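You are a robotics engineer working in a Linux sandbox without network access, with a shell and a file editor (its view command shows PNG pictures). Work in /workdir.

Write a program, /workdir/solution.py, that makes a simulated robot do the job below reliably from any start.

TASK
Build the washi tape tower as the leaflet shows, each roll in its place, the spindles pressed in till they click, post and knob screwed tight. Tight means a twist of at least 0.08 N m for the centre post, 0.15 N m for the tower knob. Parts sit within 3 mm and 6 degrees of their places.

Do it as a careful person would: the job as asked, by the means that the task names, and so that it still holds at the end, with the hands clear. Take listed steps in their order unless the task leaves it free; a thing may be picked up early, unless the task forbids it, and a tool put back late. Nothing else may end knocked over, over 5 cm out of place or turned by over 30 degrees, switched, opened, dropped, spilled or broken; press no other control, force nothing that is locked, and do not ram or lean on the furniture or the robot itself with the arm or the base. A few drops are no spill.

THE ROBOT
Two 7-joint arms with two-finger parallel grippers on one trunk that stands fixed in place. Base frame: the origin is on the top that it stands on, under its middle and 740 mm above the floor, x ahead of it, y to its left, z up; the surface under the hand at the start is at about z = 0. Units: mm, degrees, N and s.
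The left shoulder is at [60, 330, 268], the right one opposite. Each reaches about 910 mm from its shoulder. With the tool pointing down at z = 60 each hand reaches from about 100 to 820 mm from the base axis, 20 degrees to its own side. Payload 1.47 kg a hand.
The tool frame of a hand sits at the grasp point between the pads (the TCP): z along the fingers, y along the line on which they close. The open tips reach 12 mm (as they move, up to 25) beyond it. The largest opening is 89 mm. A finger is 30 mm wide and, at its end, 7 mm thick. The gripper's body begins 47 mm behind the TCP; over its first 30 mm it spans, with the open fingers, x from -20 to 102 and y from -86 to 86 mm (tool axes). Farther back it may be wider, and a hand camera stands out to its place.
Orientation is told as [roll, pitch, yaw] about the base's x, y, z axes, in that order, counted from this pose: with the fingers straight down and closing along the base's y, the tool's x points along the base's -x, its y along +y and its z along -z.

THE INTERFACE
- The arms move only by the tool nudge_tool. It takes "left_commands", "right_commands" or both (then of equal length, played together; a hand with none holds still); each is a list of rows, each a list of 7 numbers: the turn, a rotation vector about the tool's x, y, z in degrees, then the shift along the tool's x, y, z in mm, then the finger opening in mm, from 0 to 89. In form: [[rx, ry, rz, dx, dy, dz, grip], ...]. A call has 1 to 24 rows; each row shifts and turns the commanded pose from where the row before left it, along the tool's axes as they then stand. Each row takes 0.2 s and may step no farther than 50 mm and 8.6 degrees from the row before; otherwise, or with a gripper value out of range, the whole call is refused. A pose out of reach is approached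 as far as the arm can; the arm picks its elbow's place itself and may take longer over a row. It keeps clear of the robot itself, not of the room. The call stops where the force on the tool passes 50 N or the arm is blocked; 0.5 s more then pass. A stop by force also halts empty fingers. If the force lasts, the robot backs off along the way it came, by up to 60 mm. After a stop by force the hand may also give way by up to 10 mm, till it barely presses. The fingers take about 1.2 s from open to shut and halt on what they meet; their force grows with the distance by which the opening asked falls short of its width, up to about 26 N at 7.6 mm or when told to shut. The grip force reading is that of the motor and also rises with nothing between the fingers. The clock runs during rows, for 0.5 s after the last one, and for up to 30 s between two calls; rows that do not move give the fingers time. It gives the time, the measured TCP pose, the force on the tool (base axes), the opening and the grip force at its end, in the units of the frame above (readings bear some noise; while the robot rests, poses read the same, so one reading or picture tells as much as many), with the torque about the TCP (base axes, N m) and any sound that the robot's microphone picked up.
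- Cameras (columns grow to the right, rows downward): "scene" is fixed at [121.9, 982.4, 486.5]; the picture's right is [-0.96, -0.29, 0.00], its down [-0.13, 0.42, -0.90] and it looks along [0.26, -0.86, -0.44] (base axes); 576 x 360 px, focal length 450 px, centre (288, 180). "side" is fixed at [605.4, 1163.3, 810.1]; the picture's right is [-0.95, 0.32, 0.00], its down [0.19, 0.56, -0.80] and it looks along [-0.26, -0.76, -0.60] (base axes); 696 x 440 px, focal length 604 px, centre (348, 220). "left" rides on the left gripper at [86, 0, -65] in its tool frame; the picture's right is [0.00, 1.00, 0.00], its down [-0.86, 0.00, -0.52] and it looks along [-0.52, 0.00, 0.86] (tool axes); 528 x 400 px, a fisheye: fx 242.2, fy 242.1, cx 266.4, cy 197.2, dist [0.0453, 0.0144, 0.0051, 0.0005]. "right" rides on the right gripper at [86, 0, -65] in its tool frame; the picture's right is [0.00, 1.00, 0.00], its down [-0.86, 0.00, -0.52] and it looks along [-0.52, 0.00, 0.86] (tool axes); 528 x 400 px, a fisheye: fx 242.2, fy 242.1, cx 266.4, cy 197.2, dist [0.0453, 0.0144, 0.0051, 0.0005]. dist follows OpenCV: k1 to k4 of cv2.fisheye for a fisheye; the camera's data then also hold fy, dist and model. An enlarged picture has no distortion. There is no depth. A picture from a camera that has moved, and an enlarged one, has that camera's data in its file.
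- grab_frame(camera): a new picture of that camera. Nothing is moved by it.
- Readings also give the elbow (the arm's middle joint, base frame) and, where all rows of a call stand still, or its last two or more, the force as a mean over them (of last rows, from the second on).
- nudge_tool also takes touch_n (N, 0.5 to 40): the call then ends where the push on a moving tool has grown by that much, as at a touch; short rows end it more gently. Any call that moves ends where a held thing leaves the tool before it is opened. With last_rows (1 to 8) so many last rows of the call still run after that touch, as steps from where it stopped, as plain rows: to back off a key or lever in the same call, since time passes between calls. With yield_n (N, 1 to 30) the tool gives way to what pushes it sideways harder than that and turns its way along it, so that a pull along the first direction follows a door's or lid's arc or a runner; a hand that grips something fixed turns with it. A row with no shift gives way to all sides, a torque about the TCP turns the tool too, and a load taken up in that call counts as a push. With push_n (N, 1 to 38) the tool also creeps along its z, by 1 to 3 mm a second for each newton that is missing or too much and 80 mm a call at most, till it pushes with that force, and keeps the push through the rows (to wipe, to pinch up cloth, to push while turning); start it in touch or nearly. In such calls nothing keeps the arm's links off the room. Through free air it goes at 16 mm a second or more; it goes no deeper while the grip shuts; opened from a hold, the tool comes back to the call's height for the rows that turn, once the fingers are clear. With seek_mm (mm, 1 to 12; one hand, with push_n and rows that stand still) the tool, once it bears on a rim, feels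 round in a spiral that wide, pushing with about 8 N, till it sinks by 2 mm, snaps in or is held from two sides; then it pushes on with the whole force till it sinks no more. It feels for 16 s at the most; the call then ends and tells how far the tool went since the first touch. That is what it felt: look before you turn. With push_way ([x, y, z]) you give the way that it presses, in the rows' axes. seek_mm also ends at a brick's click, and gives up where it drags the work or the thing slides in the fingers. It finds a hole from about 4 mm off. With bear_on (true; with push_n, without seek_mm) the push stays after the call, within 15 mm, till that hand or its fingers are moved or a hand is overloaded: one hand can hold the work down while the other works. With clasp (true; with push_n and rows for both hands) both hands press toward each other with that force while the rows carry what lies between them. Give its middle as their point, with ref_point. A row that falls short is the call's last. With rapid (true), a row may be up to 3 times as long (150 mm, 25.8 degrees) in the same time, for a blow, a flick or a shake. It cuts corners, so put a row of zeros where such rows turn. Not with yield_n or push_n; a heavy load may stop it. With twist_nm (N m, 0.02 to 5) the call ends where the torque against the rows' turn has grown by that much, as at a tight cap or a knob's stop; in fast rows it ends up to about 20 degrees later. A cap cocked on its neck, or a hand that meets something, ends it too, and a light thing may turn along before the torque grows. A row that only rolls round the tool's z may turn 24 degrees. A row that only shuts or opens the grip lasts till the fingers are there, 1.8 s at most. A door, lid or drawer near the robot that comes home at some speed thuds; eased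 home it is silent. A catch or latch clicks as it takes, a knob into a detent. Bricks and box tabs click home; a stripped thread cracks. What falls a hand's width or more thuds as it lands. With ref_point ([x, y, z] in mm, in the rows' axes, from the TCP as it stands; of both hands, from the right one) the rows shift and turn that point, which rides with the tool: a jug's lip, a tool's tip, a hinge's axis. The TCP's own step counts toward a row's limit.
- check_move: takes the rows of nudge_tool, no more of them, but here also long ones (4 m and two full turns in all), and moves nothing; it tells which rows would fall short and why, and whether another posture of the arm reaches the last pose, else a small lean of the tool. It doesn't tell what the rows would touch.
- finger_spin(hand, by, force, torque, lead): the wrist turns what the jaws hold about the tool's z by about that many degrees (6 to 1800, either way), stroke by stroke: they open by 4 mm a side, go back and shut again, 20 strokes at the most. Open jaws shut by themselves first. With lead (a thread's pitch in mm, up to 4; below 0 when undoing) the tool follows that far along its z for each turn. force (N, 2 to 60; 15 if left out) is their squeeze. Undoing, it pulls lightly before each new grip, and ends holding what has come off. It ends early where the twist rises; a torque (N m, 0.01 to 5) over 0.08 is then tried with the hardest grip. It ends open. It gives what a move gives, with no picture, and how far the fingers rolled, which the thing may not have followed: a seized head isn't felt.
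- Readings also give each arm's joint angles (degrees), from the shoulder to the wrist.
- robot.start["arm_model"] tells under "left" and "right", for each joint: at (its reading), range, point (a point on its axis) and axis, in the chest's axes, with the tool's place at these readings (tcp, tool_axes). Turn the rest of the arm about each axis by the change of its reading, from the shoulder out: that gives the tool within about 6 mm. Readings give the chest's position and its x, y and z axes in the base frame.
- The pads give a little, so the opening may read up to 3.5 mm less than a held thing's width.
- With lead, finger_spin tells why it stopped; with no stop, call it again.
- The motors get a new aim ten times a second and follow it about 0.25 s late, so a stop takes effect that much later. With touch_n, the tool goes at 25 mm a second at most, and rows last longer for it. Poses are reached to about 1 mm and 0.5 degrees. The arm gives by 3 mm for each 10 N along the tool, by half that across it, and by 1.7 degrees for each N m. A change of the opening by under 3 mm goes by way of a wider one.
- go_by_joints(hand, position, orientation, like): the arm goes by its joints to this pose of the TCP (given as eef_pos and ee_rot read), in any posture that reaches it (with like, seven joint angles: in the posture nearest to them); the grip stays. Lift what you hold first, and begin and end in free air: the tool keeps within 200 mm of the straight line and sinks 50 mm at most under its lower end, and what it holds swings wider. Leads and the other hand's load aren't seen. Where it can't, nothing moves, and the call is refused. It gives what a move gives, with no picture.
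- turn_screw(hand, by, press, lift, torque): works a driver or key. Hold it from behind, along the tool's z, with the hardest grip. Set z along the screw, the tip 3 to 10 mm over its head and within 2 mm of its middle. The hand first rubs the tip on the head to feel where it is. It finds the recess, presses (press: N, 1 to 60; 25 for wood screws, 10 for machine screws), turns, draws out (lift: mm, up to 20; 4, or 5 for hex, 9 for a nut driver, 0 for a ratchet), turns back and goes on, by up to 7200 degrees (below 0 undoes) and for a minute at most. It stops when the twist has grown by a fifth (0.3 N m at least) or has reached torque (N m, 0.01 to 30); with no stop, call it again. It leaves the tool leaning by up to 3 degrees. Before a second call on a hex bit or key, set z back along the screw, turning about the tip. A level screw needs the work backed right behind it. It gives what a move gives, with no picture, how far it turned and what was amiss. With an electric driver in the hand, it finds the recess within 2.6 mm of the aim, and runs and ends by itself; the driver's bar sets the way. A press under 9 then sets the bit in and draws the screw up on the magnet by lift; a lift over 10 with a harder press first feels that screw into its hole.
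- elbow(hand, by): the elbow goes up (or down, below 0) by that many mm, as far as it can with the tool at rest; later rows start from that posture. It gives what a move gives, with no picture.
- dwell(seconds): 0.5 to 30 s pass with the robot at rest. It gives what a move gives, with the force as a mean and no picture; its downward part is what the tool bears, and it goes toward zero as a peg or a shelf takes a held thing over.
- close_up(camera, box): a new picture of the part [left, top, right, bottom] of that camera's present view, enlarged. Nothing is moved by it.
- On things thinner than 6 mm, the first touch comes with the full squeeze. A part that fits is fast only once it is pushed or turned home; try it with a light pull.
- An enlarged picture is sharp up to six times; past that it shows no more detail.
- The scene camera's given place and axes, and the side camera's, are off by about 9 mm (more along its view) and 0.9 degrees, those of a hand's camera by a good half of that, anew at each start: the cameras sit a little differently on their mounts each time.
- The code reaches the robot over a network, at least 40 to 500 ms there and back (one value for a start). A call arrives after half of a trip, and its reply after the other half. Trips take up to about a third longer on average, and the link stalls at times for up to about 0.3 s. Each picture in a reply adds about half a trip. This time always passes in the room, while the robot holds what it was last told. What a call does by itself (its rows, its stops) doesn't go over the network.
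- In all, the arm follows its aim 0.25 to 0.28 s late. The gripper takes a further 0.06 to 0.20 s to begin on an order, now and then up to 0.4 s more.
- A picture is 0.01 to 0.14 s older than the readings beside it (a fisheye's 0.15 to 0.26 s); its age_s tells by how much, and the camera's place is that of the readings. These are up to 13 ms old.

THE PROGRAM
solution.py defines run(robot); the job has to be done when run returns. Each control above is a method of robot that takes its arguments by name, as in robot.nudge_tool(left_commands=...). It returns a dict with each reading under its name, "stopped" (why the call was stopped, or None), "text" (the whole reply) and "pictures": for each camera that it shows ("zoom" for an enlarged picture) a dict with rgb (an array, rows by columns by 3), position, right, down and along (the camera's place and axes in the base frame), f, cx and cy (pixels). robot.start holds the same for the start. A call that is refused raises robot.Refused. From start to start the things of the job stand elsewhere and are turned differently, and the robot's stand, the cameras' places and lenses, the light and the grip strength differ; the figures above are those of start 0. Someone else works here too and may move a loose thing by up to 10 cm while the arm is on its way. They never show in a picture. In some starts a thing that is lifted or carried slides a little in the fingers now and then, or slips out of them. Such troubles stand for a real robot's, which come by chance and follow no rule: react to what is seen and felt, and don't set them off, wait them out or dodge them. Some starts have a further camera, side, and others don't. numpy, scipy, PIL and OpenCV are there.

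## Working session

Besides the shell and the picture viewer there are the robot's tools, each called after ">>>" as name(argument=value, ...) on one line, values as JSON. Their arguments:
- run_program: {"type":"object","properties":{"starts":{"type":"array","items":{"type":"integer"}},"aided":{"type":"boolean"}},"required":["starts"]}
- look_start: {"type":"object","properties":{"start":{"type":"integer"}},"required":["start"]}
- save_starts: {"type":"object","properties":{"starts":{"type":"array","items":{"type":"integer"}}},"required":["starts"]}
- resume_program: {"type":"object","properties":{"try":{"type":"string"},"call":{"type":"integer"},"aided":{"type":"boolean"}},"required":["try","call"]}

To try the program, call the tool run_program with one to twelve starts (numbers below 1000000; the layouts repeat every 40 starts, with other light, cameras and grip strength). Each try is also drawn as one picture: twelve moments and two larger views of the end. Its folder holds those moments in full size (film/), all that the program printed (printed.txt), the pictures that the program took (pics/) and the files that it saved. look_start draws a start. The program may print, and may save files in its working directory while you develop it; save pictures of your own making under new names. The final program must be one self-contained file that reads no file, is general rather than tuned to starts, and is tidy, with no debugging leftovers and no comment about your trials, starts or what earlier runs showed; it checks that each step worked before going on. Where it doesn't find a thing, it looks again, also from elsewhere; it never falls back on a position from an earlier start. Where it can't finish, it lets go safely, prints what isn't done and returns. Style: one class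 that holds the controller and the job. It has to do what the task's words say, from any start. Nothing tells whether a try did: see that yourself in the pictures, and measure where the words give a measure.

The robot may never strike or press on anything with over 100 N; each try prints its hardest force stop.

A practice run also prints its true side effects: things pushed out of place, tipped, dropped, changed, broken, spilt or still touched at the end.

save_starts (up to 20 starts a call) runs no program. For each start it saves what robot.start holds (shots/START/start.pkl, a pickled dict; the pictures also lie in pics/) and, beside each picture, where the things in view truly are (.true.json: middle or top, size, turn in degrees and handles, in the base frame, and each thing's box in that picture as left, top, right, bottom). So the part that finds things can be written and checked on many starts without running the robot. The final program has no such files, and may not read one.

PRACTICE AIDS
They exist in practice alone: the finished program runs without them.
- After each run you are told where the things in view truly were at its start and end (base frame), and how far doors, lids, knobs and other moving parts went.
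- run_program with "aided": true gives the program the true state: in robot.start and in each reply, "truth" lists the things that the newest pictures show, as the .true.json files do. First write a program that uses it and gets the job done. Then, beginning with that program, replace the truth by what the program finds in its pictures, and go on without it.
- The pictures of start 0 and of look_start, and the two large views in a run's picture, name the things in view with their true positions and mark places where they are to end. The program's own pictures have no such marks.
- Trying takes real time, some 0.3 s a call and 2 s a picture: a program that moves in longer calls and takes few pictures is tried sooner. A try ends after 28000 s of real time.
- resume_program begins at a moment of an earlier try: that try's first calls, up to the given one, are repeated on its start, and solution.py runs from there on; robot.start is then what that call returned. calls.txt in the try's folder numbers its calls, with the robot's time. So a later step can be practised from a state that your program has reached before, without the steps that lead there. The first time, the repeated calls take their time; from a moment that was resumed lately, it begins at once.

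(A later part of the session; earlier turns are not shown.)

```bash
cd /workdir; ls; wc -l parts/*; cat parts/10_head.py parts/20_motion.py
```

```text
built.py
cal0.py
cal_start0.pkl
edit.py
exp1.py
exp2.py
exp3.py
exp4.py
exp_survey.py
harness.py
kin.py
lib0.py
meas.py
meas2.py
meas3.py
meas4.py
mk.py
parts
parts_v1
parts_v2
parts_v3
pics
runs
shots
show.py
solution.py
start0
stats.py
t1.py
t10.py
t11.py
t2.py
t3.py
t4.py
t5.py
t6.py
t7.py
t8.py
t9.py
v
   77 parts/10_head.py
  269 parts/20_motion.py
  237 parts/30_vision.py
  105 parts/40_scan.py
  194 parts/50_survey.py
  132 parts/60_plan.py
  517 parts/70_job.py
   24 parts/90_debug.py
 1555 total
"""Builds the washi tape tower of the leaflet.

The hand cameras are calibrated on the coloured rings of the base. Every part is then found
by matching its outline to the pictures, measured again in the fingers, and set in by touch.
Lengths are in mm and angles in degrees, in the robot's base frame unless told otherwise.
"""
from types import SimpleNamespace

import cv2
import numpy as np
from scipy.ndimage import median_filter, minimum_filter1d
from scipy.spatial.transform import Rotation

UP = np.array([0.0, 0.0, 1.0])
TOOL_DOWN = np.diag([-1.0, 1.0, -1.0])
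CAMERA_AT = np.array([86.0, 0.0, -65.0])
CAMERA_AXES = np.array([[0.0, 1.0, 0.0], [-0.856, 0.0, -0.517], [-0.517, 0.0, 0.856]]).T
LYING = np.array([[0.0, 0.0, 1.0], [0.0, 1.0, 0.0], [-1.0, 0.0, 0.0]])
WRIST = 247.0
OPEN = 89.0

# The map of the table: its cell size and the x and y of its cells.
CELL = 2.0
MAP_X, MAP_Y = np.arange(-40.0, 760.0, CELL), np.arange(-640.0, 1000.0, CELL)

# The leaflet's rolls in its order: colour, ring and the height of the roll's foot.
ROLLS = [
    ("brown", "brown", 15), ("green", "green", 15), ("red", "red", 15),
    ("cream", "brown", 45), ("teal", "green", 30), ("orange", "red", 30),
    ("black", "brown", 60), ("blue", "green", 45), ("yellow", "red", 45),
    ("purple", "green", 60), ("pink", "red", 60),
]

# Colours against the table, as logarithms: brightness, red to green, yellow to blue.
COLOURS = {
    "red": (-0.36, 0.42, 0.11), "orange": (-0.18, 0.20, 0.33), "yellow": (-0.04, -0.03, 0.32),
    "pink": (0.07, 0.13, -0.21), "green": (-0.30, -0.32, -0.02), "teal": (-0.22, -0.47, -0.40),
    "blue": (-0.27, -0.22, -0.60), "purple": (-0.20, 0.06, -0.49), "brown": (-0.41, 0.09, 0.03),
    "cream": (0.19, -0.11, -0.18), "black": (-0.60, -0.04, -0.14), "spindle": (-0.50, 0.10, 0.21),
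    "post": (-0.46, 0.20, 0.55), "knob": (-0.62, 0.09, 0.03), "plate": (-0.42, 0.02, -0.13),
}

# For each kind of part: its width in the fingers, the height of the finger tips over its
# foot, and the height in the tower at which its foot meets the hole or pin that takes it.
HANDLING = {
    "post": (15.7, 33.0, 25.0), "spindle": (26.0, 45.0, 15.0), "roll": (42.0, 4.0, 89.0),
    "wide roll": (42.0, 12.0, 89.0), "plate": (30.0, 2.0, 99.0), "knob": (27.5, 11.0, 99.0),
    "base": (6.0, 17.0, 0.0),
}

# The leans of the hand that are tried for a part, in this order.
LEANS = (0.0, 15.0, -15.0, 25.0, -25.0, 33.0)
# The offsets, as length and heading, at which a part is tried on its hole one after the other.
PROBES = [(0.0, 0)] * 2 + [(1.1, heading) for heading in (0, 180, 60, 240, 120, 300)] + [
    (2.0, heading) for heading in range(0, 1800, 150)]
# The twist in N m at which a part is tight.
TIGHT = {"post": 0.08, "knob": 0.15}

# The turned parts as (radius, height), from the foot up.
PROFILES = {
    "base": [(74, 0), (74, 15), (3, 15), (3, 25)],
    "post": [(7.85, 0), (7.85, 66), (3, 66), (3, 82.5), (2, 84)],
    "spindle": [(13, 0.5), (13, 72), (11.4, 75), (5, 75), (5, 81), (3.8, 83)],
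    "roll": [(21, 0), (21, 15), (16.5, 15), (15, 15)],
    "wide roll": [(21, 0), (21, 30), (16.5, 30), (15, 30)],
    "knob": [(10.7, 0), (10.7, 9.5), (13.65, 13.6), (13.65, 25.5), (9.6, 29.1)],
}
# Circles on which a part shows its colour.
SKINS = {
    "post": [(7.85, 25), (7.85, 40), (7.85, 55)],
    "spindle": [(13, 25), (13, 45), (13, 65)],
    "roll": [(18.8, 0), (18.8, 15)],
    "wide roll": [(18.8, 0), (18.8, 30)],
    "knob": [(5, 29.1), (12, 27), (13.7, 19)],
}
RING_CIRCLES = [(24.9, 15.45), (16.5, 15.45), (13.3, 15.0)]
SOCKETS = 46.0 * np.array([[1.0, 0.0, 0.0], [-0.5, 0.866, 0.0], [-0.5, -0.866, 0.0]])


class TowerBuilder:
    """The controller of the two arms and the job that they do."""

    def __init__(self, robot):
        self.robot = robot
        self.state = robot.start
        self.arms = {}
        for hand, side in (("left", 1), ("right", -1)):
            model = robot.start["arm_model"][hand]
            self.arms[hand] = SimpleNamespace(
                model=model, side=side, shoulder=np.array([*model["point"][0][:2], 0.0]),
                aim=self.pose(hand), grip=OPEN, lens=self.view(hand, robot.start["pictures"][hand]),
                mount=np.zeros(6), calibrated=False, parked=False)
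        self.chest = np.array(robot.start["chest position"], float)
        self.hand, self.clicks = "left", 0
        self.leaflet, self.boards, self.bare = 495.0, None, None
        self.base, self.base_lost, self.sockets = self.part("base", None, "base", None, 0.0), False, {}
        self.parts = [self.part("post", "post", "centre post", None, 15.0)]
        self.parts += [self.part("spindle", "spindle", f"spindle in the {ring} ring", ring, 6.0)
                       for ring in ("brown", "green", "red")]
        self.parts += [self.part("wide roll" if colour == "brown" else "roll", colour, f"{colour} roll", ring, height)
                       for colour, ring, height in ROLLS]
        self.parts += [self.part("plate", "plate", "plate", None, 81.0), self.part("knob", "knob", "knob", None, 90.0)]
        self.shapes = self.make_shapes()
        self.fixtures = [self.thing("column", arm.shoulder) for arm in self.arms.values()]
        self.fixtures.append(self.thing("column", np.zeros(3)))

    # ------------------------------------------------------------------ geometry

    @staticmethod
    def turn(vector):
        """The rotation matrix of a rotation vector."""
        return cv2.Rodrigues(np.radians(np.asarray(vector, float)))[0]

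    @staticmethod
    def turn_vector(matrix):
        return Rotation.from_matrix(matrix).as_rotvec(degrees=True)

    @staticmethod
    def ray(angle):
        """Level unit vectors for headings."""
        angle = np.radians(angle)
        return np.stack([np.cos(angle), np.sin(angle), np.zeros_like(angle)], -1)

    @staticmethod
    def heading(vector):
        return np.degrees(np.arctan2(vector[1], vector[0]))

    @staticmethod
    def wrap(angle):
        return (angle + 180.0) % 360.0 - 180.0

    @staticmethod
    def flat(vector):
        """The level length of vectors."""
        return np.linalg.norm(np.asarray(vector)[..., :2], axis=-1)

    @staticmethod
    def at_height(point, z):
        return np.array([point[0], point[1], z], float)

    def tool(self, heading, lean=0.0):
        """Tool axes with the camera's side towards heading; the wrist leans over to that side."""
        return self.turn(UP * (heading + 180.0)) @ TOOL_DOWN @ self.turn([0.0, -lean, 0.0])

    # ------------------------------------------------------------------ arm model

    def forward(self, hand, joints):
        """The tool's pose and the joints' axes and points at these joint angles."""
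        model = self.arms[hand].model
        rot, shift, axes, points = np.eye(3), self.chest, [], []
        for axis, point, angle in zip(model["axis"], model["point"], joints - model["at"]):
            axes.append(rot @ axis)
            points.append(rot @ point + shift)
            step = self.turn(np.array(axis) * angle)
            shift, rot = shift + rot @ (point - step @ point), rot @ step
        return (rot @ model["tcp"] + shift, rot @ np.array(model["tool_axes"]).T,
                np.array(axes), np.array(points))

    def posture(self, hand, pos, rot):
        """Joint angles with the elbow upright for a tool pose, or None if it is out of reach."""
        arm = self.arms[hand]
        low, high = np.array(arm.model["range"]).T + np.array([[4.0], [-4.0]])
        azimuth, roll, _ = self.wrist_angles(hand, pos, rot)
        joints = np.array([-arm.side * azimuth, 0.0, 0.0, 130.0, 0.0, 50.0, arm.side * roll])
        for _ in range(25):
            now, now_rot, axes, points = self.forward(hand, joints)
            error = np.r_[pos - now, 3.5 * self.turn_vector(rot @ now_rot.T)]
            if np.linalg.norm(error) < 1.0:
                return joints
            jacobian = np.vstack([np.cross(axes, now - points).T, 200.0 * axes.T])
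            jacobian[:, 2] = 0.0
            step = jacobian.T @ np.linalg.solve(jacobian @ jacobian.T + 50.0 * np.eye(6), error)
            joints = np.clip(joints + np.clip(np.degrees(step), -25.0, 25.0), low, high)
        return None

    def wrist_angles(self, hand, pos, rot):
        """The arm's azimuth, and the tool's roll and swing from the vertical relative to it."""
        azimuth = self.heading(pos - WRIST * rot[:, 2] - self.arms[hand].shoulder)
        swing = np.cross(-UP, rot[:, 2])
        angle = np.degrees(np.arctan2(np.linalg.norm(swing), -rot[2, 2]))
        swing *= angle / max(np.linalg.norm(swing), 1e-9)
        roll = self.wrap(self.heading(self.turn(-swing) @ rot[:, 0]) - azimuth)
        return azimuth, roll, swing

    # ------------------------------------------------------------------ motion

    @staticmethod
    def other(hand):
        return "right" if hand == "left" else "left"

    def pose(self, hand):
        rot = Rotation.from_euler("xyz", self.state[hand + "_ee_rot"], degrees=True).as_matrix()
        return np.array(self.state[hand + "_eef_pos"], float), rot @ TOOL_DOWN

    def force(self, hand):
        return np.array(self.state.get(hand + "_mean force", self.state[hand + "_force"]), float)

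    def gap(self, hand):
        return self.state[hand + "_finger_gap"]

    def call(self, control, **options):
        """Uses a control of the robot, notes its readings and counts the spindles that click in or pop out."""
        reply = getattr(self.robot, control)(**options)
        if "left_eef_pos" in reply:
            self.state = reply
        sounds = str(reply.get("heard", ""))
        if sounds: self.log("HEARD", control, sounds)
        self.clicks += sounds.count("snap") + sounds.count("click") - sounds.count("pop")
        return reply

    def follow(self, hand, poses, step=40.0, spin=20.0, rest=1, **guard):
        """Leads the tool through poses in straight rows. Returns why it stopped early, or None."""
        arm = self.arms[hand]
        rows, ends = [], []
        pos, rot = arm.aim
        for next_pos, next_rot in poses:
            turn = self.turn_vector(rot.T @ next_rot)
            rolls = np.linalg.norm(turn[:2]) < 1e-3 and np.linalg.norm(next_pos - pos) < 1e-3
            count = max(np.linalg.norm(next_pos - pos) / step,
                        np.linalg.norm(turn) / (spin if rolls else min(spin, 8.4)), 1e-6)
            count = int(np.ceil(count - 1e-9))
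            shift = (next_pos - pos) / count
            for _ in range(count):
                rows.append([*(turn / count), *(rot.T @ shift), arm.grip])
                pos, rot = pos + shift, rot @ self.turn(turn / count)
                ends.append((pos, rot))
        rows += [[0.0] * 6 + [arm.grip]] * rest
        ends += [(pos, rot)] * rest
        for first in range(0, len(rows), 24):
            batch = [[float(value) for value in row] for row in rows[first:first + 24]]
            stopped = self.call("nudge_tool", **{hand + "_commands": batch}, **guard)["stopped"]
            if stopped:
                now, now_rot = self.pose(hand)
                arm.aim = (now, arm.aim[1] if np.allclose(arm.aim[1], rot) else now_rot)
                return stopped
            arm.aim = ends[first + len(batch) - 1]
        return None

    def shift(self, hand, by, **options):
        pos, rot = self.arms[hand].aim
        return self.follow(hand, [(pos + by, rot)], **options)

    def arrive(self, hand, poses, **options):
        """Follows poses through free air and makes sure that the tool ends at the last one."""
        pos, rot = poses[-1]
        for _ in range(4):
            stopped = self.follow(hand, poses, **options)
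            if stopped:
                raise RuntimeError(f"the {hand} arm was stopped: {stopped}")
            now, now_rot = self.pose(hand)
            miss, skew = np.linalg.norm(now - pos), np.linalg.norm(self.turn_vector(now_rot.T @ rot))
            if miss < 2.0 and skew < 0.7:
                return
            self.arms[hand].aim, poses = (now, now_rot), [(pos, rot)]
            if miss > 25.0 or skew > 15.0:
                break
        raise RuntimeError(f"the {hand} arm does not reach {pos.round()}")

    def open_up(self, hand):
        """Makes sure that the fingers hold nothing, with little room taken."""
        if self.arms[hand].grip == 0.0:
            self.set_grip(hand, min(self.gap(hand) + 10.0, OPEN))

    def set_grip(self, hand, opening):
        self.arms[hand].grip = float(opening)
        self.follow(hand, [], rest=2)

    def jump(self, hand, pos, rot):
        """Goes by the joints into the posture with the elbow upright."""
        like = self.posture(hand, pos, rot)
        angles = Rotation.from_matrix(rot @ TOOL_DOWN).as_euler("xyz", degrees=True)
        options = {} if like is None else {"like": like.tolist()}
        try:
            stopped = self.call("go_by_joints", hand=hand, position=pos.tolist(), orientation=angles.tolist(),
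                                **options)["stopped"]
        except self.robot.Refused:
            return False
        self.arms[hand].aim = self.pose(hand) if stopped else (pos, rot)
        return not stopped

    def keep_back(self, pos, rot):
        """The nearest pose at which the hand and its load stay in front of the leaning leaflets."""
        corners = np.array([[112, 15, -65], [112, -15, -65], [-55, 0, -82], [0, 92, -44], [0, -92, -44],
                            [60, 0, 40], [-60, 0, 40], [0, 45, 70], [0, -45, 70], [0, 0, -WRIST]])
        beyond = ((pos + corners @ rot.T) @ [1.0, 0.0, -0.55]).max() - self.leaflet + 15.0
        return pos - [max(beyond, pos[0] - self.leaflet - 30.0, 0.0), 0.0, 0.0], rot

    def route(self, hand, start, goal):
        """Poses from start to goal that sweep round the shoulder within the wrist's range."""
        shoulder = self.arms[hand].shoulder
        ends = []
        for pos, rot in (start, goal):
            _, roll, swing = self.wrist_angles(hand, pos, rot)
            ends.append(np.r_[self.heading(pos - shoulder), self.flat(pos - shoulder), pos[2], roll, swing])
        change = ends[1] - ends[0]
        turns = abs(change[0]) + abs(change[3]) + np.linalg.norm(change[4:])
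        length = np.linalg.norm([np.radians(change[0]) * max(ends[0][1], ends[1][1]), *change[1:3]])
        count = int(max(length / 36.0, turns / 7.5)) + 1
        poses = []
        for share in np.arange(1, count) / count:
            azimuth, radius, z, roll, *swing = ends[0] + share * change
            radius = max(radius, min(300.0, radius + 4.0 * abs(change[0]) * share * (1 - share)))
            pos = self.at_height(shoulder + radius * self.ray(azimuth), z)
            swing = self.turn(swing)
            azimuth = self.heading(pos + WRIST * swing @ UP - shoulder)
            poses.append(self.keep_back(pos, swing @ self.tool(azimuth + roll)))
        return poses + [goal]

    def way_to(self, hand, pos, rot, height):
        """Poses that rise, cross the table in front of the leaflets and come down at a pose."""
        ends = []
        for end_pos, end_rot in (self.arms[hand].aim, (pos, rot)):
            high = self.at_height(end_pos, max(end_pos[2], height))
            ends.append([(high, end_rot), self.keep_back(high, end_rot)])
        return ends[0] + self.route(hand, ends[0][1], ends[1][1]) + [ends[1][0], (pos, rot)]

    def travel(self, hand, pos, rot, height=190.0):
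        """Goes to a pose over the top of all things, with the other arm out of the way."""
        self.park(self.other(hand))
        self.arms[hand].parked, self.hand = False, hand
        self.arrive(hand, self.way_to(hand, pos, rot, height))

    def reachable(self, hand, pos, rot):
        """Asks the robot whether the way to a pose is open to the arm."""
        self.park(self.other(hand))
        poses = self.way_to(hand, pos, rot, 190.0)
        poses = poses[:2] + poses[2:-3][::len(poses) // 19 + 1] + poses[-3:]
        rows = [[*map(float, self.turn_vector(rot0.T @ rot1)), *map(float, rot0.T @ (pos1 - pos0)), 60.0]
                for (pos0, rot0), (pos1, rot1) in zip([self.arms[hand].aim] + poses, poses)]
        text = self.call("check_move", **{hand + "_commands": rows})["text"]
        if "every row is in reach" not in text: self.log("check", hand, pos, text[:300])
        return "every row is in reach" in text

    def park(self, hand):
        """Takes an arm up and to its own side, with the elbow upright."""
        arm = self.arms[hand]
        if arm.parked:
            return
        pos, rot = arm.aim
        near = arm.shoulder + 330.0 * self.ray(self.heading(pos - arm.shoulder)) + 330.0 * UP
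        self.follow(hand, [(self.at_height(pos, max(pos[2], 260.0)), rot), (near, rot)])
        place = arm.shoulder + 320.0 * self.ray(50.0 * arm.side) + 330.0 * UP, self.tool(50.0 * arm.side)
        if not self.jump(hand, *place):
            self.arrive(hand, self.way_to(hand, *place, 330.0))
        arm.parked = True
```

```bash
cd /workdir; cat parts/30_vision.py parts/40_scan.py
```

```text
    # ------------------------------------------------------------------ shapes

    def circle(self, radius, height, centre=np.zeros(3)):
        """Rows of point, tangent and the normal of a face that must be in view."""
        angles = np.linspace(0.0, 360.0, int(np.clip(3.0 * radius, 12, 90)), endpoint=False)
        out = self.ray(angles)
        return np.hstack([centre + radius * out + height * UP, self.ray(angles + 90.0), 0.0 * out])

    def line(self, start, end, face=np.zeros(3)):
        length = np.linalg.norm(end - start)
        count = int(max(length / 2.5, 1))
        points = start + np.outer((np.arange(count) + 0.5) / count, end - start)
        return np.hstack([points, np.tile([*(end - start) / length, *face], (count, 1))])

    def make_shapes(self):
        """For each kind of thing its sharp edges, its turned sides and cylinders that fill it."""
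        shapes = {}
        for kind, profile in PROFILES.items():
            spans = [(*low, *high) for low, high in zip(profile, profile[1:]) if high[1] > low[1]]
            shapes[kind] = SimpleNamespace(
                edges=[self.circle(*corner) for corner in profile],
                sides=[(r0, z0, z1) for r0, z0, r1, z1 in spans if r0 == r1],
                solids=[(0.0, 0.0, min(r0, r1), z0, z1) for r0, z0, r1, z1 in spans])
        for kind, circles in SKINS.items():
            shapes[kind].skin = np.vstack([self.circle(*circle)[:, :3] for circle in circles])
        shapes["base"].edges += [self.circle(*ring, socket) for socket in SOCKETS for ring in RING_CIRCLES]
        plate = shapes["plate"] = SimpleNamespace(edges=[self.circle(3.7, 9.0)], sides=[], solids=[])
        plate.skin = np.vstack([self.line(0.2 * socket, 0.8 * socket)[:, :3] for socket in SOCKETS]) + 9.0 * UP
        for socket in SOCKETS:
            out = socket / 46.0
            side = np.cross(UP, out)
            corners = [along * out + across * side
                       for along, across in ((8.66, -15), (60, -15), (60, 15), (8.66, 15))]
            for start, end in zip(corners, corners[1:]):
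                plate.edges += [self.line(start + 9.0 * UP, end + 9.0 * UP),
                                self.line(start, end, np.cross(end - start, UP))]
            plate.edges.append(self.circle(5.7, 9.0, socket))
            plate.solids += [(*(along * out[:2]), 15.0, 0.0, 9.0) for along in (10.0, 28.0, 45.0)]
        for shape in shapes.values():
            shape.edges = np.vstack(shape.edges)
        shapes["holder"] = SimpleNamespace(solids=[(0.0, 0.0, 40.0, 0.0, 16.0)])
        shapes["column"] = SimpleNamespace(solids=[(0.0, 0.0, 64.0, 0.0, 15.0), (0.0, 0.0, 50.0, 0.0, 330.0)])
        return shapes

    @staticmethod
    def thing(kind, pos, rot=np.eye(3)):
        return SimpleNamespace(kind=kind, pos=np.array(pos, float), rot=rot)

    @staticmethod
    def part(kind, colour, name, ring, height):
        width, depth, entry = HANDLING[kind]
        return SimpleNamespace(
            kind=kind, colour=colour, name=name, ring=ring, height=height, width=width, depth=depth, entry=entry,
            pos=None, rot=np.eye(3), last_seen=None, hand=None, in_hand=None, disturbed=False, mishaps=0,
            placed=False, fast=kind not in TIGHT)

    @staticmethod
    def tips(gap):
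        """How far the finger tips reach beyond the TCP."""
        return np.interp(gap, [16, 26, 42, 58, 74, 89], [25.0, 24.8, 23.6, 21.2, 17.5, 12.0])

    def hand_boxes(self, gap):
        """The hand as boxes in the tool frame: rows of lower and upper corners."""
        tip, half = self.tips(gap), gap / 2.0
        finger = [(-15.5, half, tip - 42, 15.5, half + 7, tip), (-9, half, tip - 50, 9, half + 13, tip - 9),
                  (-14, half, -48, 14, half + 30, tip - 45), (-14, 0, -80, 14, half + 47, -44)]
        mirrored = [(x0, -y1, z0, x1, -y0, z1) for x0, y0, z0, x1, y1, z1 in finger]
        body = [(-24, -50, -100, 24, 50, -47), (-37, -50, -200, 37, 50, -100), (-55, -25, -119, -32, 25, -82),
                (30, -15, -99, 112, 15, -65)]
        return np.array(finger + mirrored + body, float)

    # ------------------------------------------------------------------ pictures

    def view(self, hand, picture):
        """A picture with the camera and the hand as they stood when it was taken."""
        return SimpleNamespace(
            hand=hand, rgb=picture["rgb"],
            origin=np.array(picture["position"], float),
            axes=np.array([picture["right"], picture["down"], picture["along"]], float).T,
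            focal=np.array([picture["f"], picture.get("fy", picture["f"])]),
            centre=np.array([picture["cx"], picture["cy"]]), dist=picture.get("dist"),
            tool=self.pose(hand), gap=self.gap(hand))

    def grab(self, hand):
        return self.view(hand, self.call("grab_frame", camera=hand)["pictures"][hand])

    def zoom(self, hand, things, margin=8.0):
        """An enlarged picture of things."""
        lens, (pos, rot) = self.arms[hand].lens, self.pose(hand)
        lens.origin, lens.axes = pos + rot @ CAMERA_AT, rot @ CAMERA_AXES
        points, across = self.contours(lens.origin, things)
        pixels = self.project(lens, np.vstack([points + margin * across, points - margin * across]))
        size = np.array(lens.rgb.shape[1::-1]) - 1
        low, high = np.clip(pixels.min(0), 0, size), np.clip(pixels.max(0), 0, size)
        side = np.clip((high - low).max(), 80, 300)
        low = np.clip((low + high - side) / 2, 0, size - side)
        reply = self.call("close_up", camera=hand, box=[int(value) for value in (*low, *(low + side))])
        return self.view(hand, reply["pictures"]["zoom"])

    def camera(self, view):
        """The place and axes of a view's camera, corrected for the error of its mount."""
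        mount = self.arms[view.hand].mount
        return view.origin + view.axes @ mount[:3], view.axes @ self.turn(mount[3:])

    def project(self, view, points):
        origin, axes = self.camera(view)
        local = (points - origin) @ axes
        if view.dist is None:
            scale = 1.0 / np.maximum(local[..., 2], 1e-3)
        else:
            radius = self.flat(local) + 1e-9
            angle = np.arctan2(radius, local[..., 2])
            scale = angle * np.polyval([*view.dist[::-1], 1.0], angle ** 2) / radius
        return (view.centre + view.focal * local[..., :2] * scale[..., None]).astype(np.float32)

    def sample(self, view, points):
        """The picture's colours at an array of points with two leading axes."""
        if not hasattr(view, "smooth"):
            view.smooth = cv2.GaussianBlur(view.rgb.astype(np.float32), (0, 0), 0.6 if view.dist is not None else 1.0)
        return cv2.remap(view.smooth, self.project(view, points), None, cv2.INTER_LINEAR,
                         borderMode=cv2.BORDER_REPLICATE)

    def visible(self, view, points, things=()):
        """Which points are in the picture and hidden neither by the fingers nor by things."""
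        eye = self.camera(view)[0]
        pixels = self.project(view, points)
        seen = ((pixels > 4) & (pixels < np.array(view.rgb.shape[1::-1]) - 5)).all(-1)
        if view.dist is not None:
            seen &= self.flat(pixels - view.centre) < 1.1 * view.focal[0]
        pos, rot = view.tool
        start, way = (eye - pos) @ rot, (points - eye) @ rot + 1e-9
        for box in self.hand_boxes(view.gap)[:9]:
            low, high = (box[:3] - 0.7 - start) / way, (box[3:] + 0.7 - start) / way
            enter, leave = np.minimum(low, high).max(-1), np.maximum(low, high).min(-1)
            seen &= (enter > leave) | (enter > 0.99) | (leave < 0.0)
        return seen & self.in_sight(eye, points, things)

    def in_sight(self, eye, points, things):
        seen = np.ones(points.shape[:-1], bool)
        for thing in things:
            start, way = (eye - thing.pos) @ thing.rot, (points - eye) @ thing.rot + 1e-9
            for x, y, radius, bottom, top in self.shapes[thing.kind].solids:
                low, high = (bottom + 0.2 - start[2]) / way[..., 2], (top - 0.2 - start[2]) / way[..., 2]
                enter, leave = np.maximum(np.minimum(low, high), 0.0), np.minimum(np.maximum(low, high), 1.0)
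                off = start[:2] - (x, y)
                nearest = np.clip(-way[..., :2] @ off / self.flat(way) ** 2, enter, leave)
                seen &= (enter > leave) | (self.flat(off + nearest[..., None] * way[..., :2]) > radius - 0.25)
        return seen

    def contours(self, eye, things):
        """Points on the edges of things as seen from eye, and across each edge a unit step."""
        points, tangents = [], []
        for thing in things:
            shape, start = self.shapes[thing.kind], (eye - thing.pos) @ thing.rot
            rows = [shape.edges[np.einsum("ij,ij->i", shape.edges[:, 6:], start - shape.edges[:, :3]) >= 0.0]]
            for radius, bottom, top in shape.sides:
                if self.flat(start) > radius + 1.0:
                    spread = np.degrees(np.arccos(radius / self.flat(start)))
                    for out in radius * self.ray(self.heading(start) + np.array([-spread, spread])):
                        rows.append(self.line(out + bottom * UP, out + top * UP))
            rows = np.vstack(rows)
            points.append(thing.pos + rows[:, :3] @ thing.rot.T)
            tangents.append(rows[:, 3:6] @ thing.rot.T)
        points, tangents = np.vstack(points), np.vstack(tangents)
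        across = np.cross(points - eye, tangents)
        return points, across / np.linalg.norm(across, axis=1, keepdims=True)

    def outline(self, view, things, others):
        points, across = self.contours(self.camera(view)[0], things)
        seen = self.visible(view, points, [*things, *others])
        return points[seen], across[seen]

    def edge_profiles(self, view, points, across, offsets):
        """How strong an edge is, from 0 to 1, at these offsets across each point."""
        pixel = np.median(np.linalg.norm(points - view.origin, axis=1)) / view.focal[0]
        colours = self.sample(view, points[:, None] + across[:, None] * offsets[:, None])
        half = max(int(round(1.0 * pixel / (offsets[1] - offsets[0]))), 1)
        padded = np.pad(colours, ((0, 0), (half, half), (0, 0)), mode="edge")
        change = np.linalg.norm(padded[:, 2 * half:] - padded[:, :-2 * half], axis=2)
        change /= colours.mean(2) + 25.0
        return change / (change + 0.12), pixel

    def match(self, views, things, spread, others=(), axes=np.eye(3), search=True):
        """Moves things as one body till their outline lies on the edges in the pictures.

        spread tells how far each of three shifts and three turns about axes may be off, and
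        with six more numbers the same for the camera's mount. Returns how good the match is.
        """
        spread = np.r_[spread, np.zeros(12 - len(spread))]
        free = spread > 0
        random = np.random.default_rng(0)
        total, quality = np.zeros(free.sum()), 0.0
        for stage in range(3):
            pivot, slopes, profiles, pixels = things[0].pos, [], [], []
            reach = 2.5 * spread[:3].max() + 2.0 if search and stage == 0 else 3.0
            offsets = np.arange(-reach, reach + 0.01, 0.1)
            for view in views:
                points, across = self.outline(view, things, others)
                if len(points) < 8:
                    continue
                eye, eye_axes = self.camera(view)
                slopes.append(np.hstack([
                    across @ axes, np.radians(np.cross(points - pivot, across)) @ axes,
                    -across @ view.axes, -np.radians(np.cross(points - eye, across)) @ eye_axes])[:, free])
                profile, pixel = self.edge_profiles(view, points, across, offsets)
                profiles.append(profile)
                pixels.append(np.full(len(points), max(pixel, 0.2)))
            if not slopes:
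                return 0.0
            slopes, profiles, pixels = np.vstack(slopes), np.vstack(profiles), np.concatenate(pixels)
            step = np.zeros(free.sum())
            if search and stage == 0:
                some = random.permutation(len(slopes))[:400]
                for scale in (1.0, 0.4, 0.15):
                    trials = step + scale * spread[free] * random.uniform(-2.0, 2.0, (1500, len(step)))
                    index = np.clip(np.rint((trials @ slopes[some].T + reach) / 0.1), 0, len(offsets) - 1)
                    step = trials[profiles[some, index.astype(int)].mean(1).argmax()]
            peaks = np.zeros_like(profiles)
            inner = profiles[:, 1:-1]
            peaks[:, 1:-1] = inner * ((inner >= profiles[:, :-2]) & (inner > profiles[:, 2:]))
            for width in (2.5, 1.8, 1.3, 1.3):
                miss = (offsets - (slopes @ step)[:, None]) / (width * pixels[:, None])
                scores = peaks * np.exp(-0.5 * miss ** 2)
                weights = (scores.max(1) / pixels) ** 2
                prior = 1.0 / spread[free] ** 2
                step = np.linalg.solve((slopes.T * weights) @ slopes + np.diag(prior),
                                       slopes.T @ (weights * offsets[scores.argmax(1)]) - prior * total)
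            total += step
            quality = scores.max(1).mean()
            change = np.zeros(12)
            change[free] = step
            self.arms[views[0].hand].mount += change[6:]
            turn = self.turn(axes @ change[3:6])
            for thing in things:
                thing.pos, thing.rot = pivot + turn @ (thing.pos - pivot) + axes @ change[:3], turn @ thing.rot
        return quality

    # ------------------------------------------------------------------ searching the table

    def plan_view(self, view):
        """The picture laid onto the table: its edges by their doubled angle, its warmth, and a weight."""
        if not hasattr(view, "plan"):
            eye, span = self.camera(view)[0], np.arange(-240, 241) * CELL
            around = np.dstack([*np.meshgrid(span, span), np.full((481, 481), -eye[2])])
            colours = self.sample(view, eye + around)
            slope = cv2.Sobel(colours, -1, 1, 0) + 1j * cv2.Sobel(colours, -1, 0, 1)
            edge = (slope ** 2).sum(2) / (4.0 * (colours.mean(2) + 25.0)) ** 2
            edge /= np.abs(edge) + 0.12 * np.sqrt(np.abs(edge)) + 1e-6
            weight = np.clip(1.0 - (self.flat(around) / (1.3 * eye[2])) ** 2, 0.0, 1.0)
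            weight[weight > 0] *= self.visible(view, (eye + around)[weight > 0], self.fixtures)
            weight = cv2.erode(weight, np.ones((5, 5)))
            warmth = (colours[..., 0] - colours[..., 2]) / (colours.sum(2) + 15.0)
            view.plan = (np.dstack([edge.real, edge.imag, warmth, weight > 0]) * weight[..., None]).astype(np.float32)
        return view.plan

    def level(self, view, z, x=MAP_X[None], y=MAP_Y[:, None]):
        """The edges and weights of a view at points of height z, by default at the map's cells."""
        eye = self.camera(view)[0]
        scale = eye[2] / (eye[2] - z) / CELL
        u, v = np.broadcast_arrays((x - eye[0]) * scale + 240, (y - eye[1]) * scale + 240)
        return cv2.remap(self.plan_view(view), u.astype(np.float32), v.astype(np.float32), cv2.INTER_LINEAR)

    def scan(self, views, kind, rot, z, levels):
        """For each cell of the map, how well the edges fit a thing that lies there."""
        thing, eye = self.thing(kind, z * UP, rot), 1e4 * UP + 1.0
        points, across = self.contours(eye, [thing])
        keep = self.in_sight(eye, points, [thing]) & (points[:, 2] > 3.0)
        points, normals = points[keep], (across[keep, 0] + 1j * across[keep, 1]) ** 2
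        score = 0.0
        heights = np.round(points[:, 2] / 5.0) * 5.0
        half = int(self.flat(points).max() / CELL) + 2
        for height in np.unique(heights):
            if height not in levels:
                total = sum(self.level(view, height) for view in views)
                levels[height] = total[..., :2] / (total[..., 3:] + 0.25)
            kernel = np.zeros((2 * half + 1,) * 2, complex)
            cells = np.rint(points[heights == height, 1::-1] / CELL).astype(int) + half
            np.add.at(kernel, tuple(cells.T), normals[heights == height] / len(points))
            score += cv2.filter2D(levels[height][..., 0], -1, kernel.real)
            score += cv2.filter2D(levels[height][..., 1], -1, kernel.imag)
        radius, bottom, top = (self.shapes[kind].sides or [(0, 0, 0)])[0]
        if rot[2, 2] > 0.9 and top - bottom > 50.0:
            sides, weight = 0.0, 2.0
            for view in views:
                eye = self.camera(view)[0]
                out = (MAP_X[None] - eye[0]) + 1j * (MAP_Y[:, None] - eye[1]) + 1e-3
                side = (1j * out / np.abs(out)).astype(np.complex64)
                normal = side ** 2
                for sign in (-radius, radius):
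                    for height in (25.0, 40.0, 55.0, 68.0):
                        edge = self.level(view, height, MAP_X + sign * side.real, MAP_Y[:, None] + sign * side.imag)
                        sides += edge[..., 0] * normal.real + edge[..., 1] * normal.imag
                        weight += edge[..., 3]
            score = 0.4 * score + 0.6 * sides / weight
        return score

    def candidates(self, views, kind, poses, count, levels, allowed=True):
        """The best places for a thing in any of these poses, each a turn and a height."""
        scores = np.array([self.scan(views, kind, rot, z, levels) for rot, z in poses])
        best, found = scores.max(0) * allowed, []
        for _ in range(count):
            row, column = np.unravel_index(best.argmax(), best.shape)
            rot, z = poses[scores[:, row, column].argmax()]
            found.append(self.thing(kind, [MAP_X[column], MAP_Y[row], z], rot))
            found[-1].score = best[row, column]
            cv2.circle(best, (int(column), int(row)), 10, 0.0, -1)
        return found

    def colour(self, views, thing, others=()):
        """A part's colour against the table round it: brightness, red to green, yellow to blue."""
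        shape, tints = self.shapes[thing.kind], []
        for view in views:
            points = thing.pos + shape.skin @ thing.rot.T
            points = points[self.visible(view, points, [thing, *others])]
            ground = self.at_height(thing.pos, 0.0) + self.circle(45.0, 0.0)[:, :3]
            ground = ground[self.visible(view, ground, [thing, *others])]
            if len(points) > 5 and len(ground) > 20 and self.flat(thing.pos - view.origin) < 1.1 * view.origin[2]:
                own, table = (np.log(np.median(self.sample(view, p[None])[0], 0) + 10.0) for p in (points, ground))
                tints.append(own - table)
        if not tints:
            return np.full(3, 9.0)
        red, green, blue = np.median(tints, 0)
        return np.array([(red + green + blue) / 3.0, red - green, (red + green) / 2.0 - blue])

    def mismatch(self, part, colour):
        return np.linalg.norm((colour - COLOURS[part.colour]) / [0.22, 0.06, 0.08])

    def map_table(self, views):
        """Finds the foot of the leaflets and the cells that lie on the table before them."""
        total = sum(self.level(view, 0.0) for view in views)
        warmth, seen = total[..., 2] / (total[..., 3] + 1e-6), total[..., 3] > 0.05
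        reach = np.hypot(MAP_X - self.base.pos[0], MAP_Y[:, None] - self.base.pos[1])
        warmth /= np.median(warmth[seen & (reach < 200.0)])
        wood = (seen & (warmth > 0.6)).astype(np.float32)
        _, labels, stats, _ = cv2.connectedComponentsWithStats((seen & (warmth < 0.6)).astype(np.uint8))
        paper = (labels > 0) & (stats[labels, cv2.CC_STAT_AREA] > 900)
        onset = paper & (np.roll(cv2.blur(wood, (61, 1)), 31, 1) > 0.55) & (MAP_X > self.base.pos[0] + 80.0)
        feet = np.where(onset.any(1), MAP_X[onset.argmax(1)], MAP_X[-1])
        self.leaflet = np.median(feet[np.abs(MAP_Y - self.base.pos[1]) < 150.0])
        self.boards = minimum_filter1d(np.minimum(median_filter(feet, 15), self.leaflet + 185.0), 9)
        self.bare = cv2.blur(wood, (45, 45)) * (MAP_X < self.boards[:, None])
```

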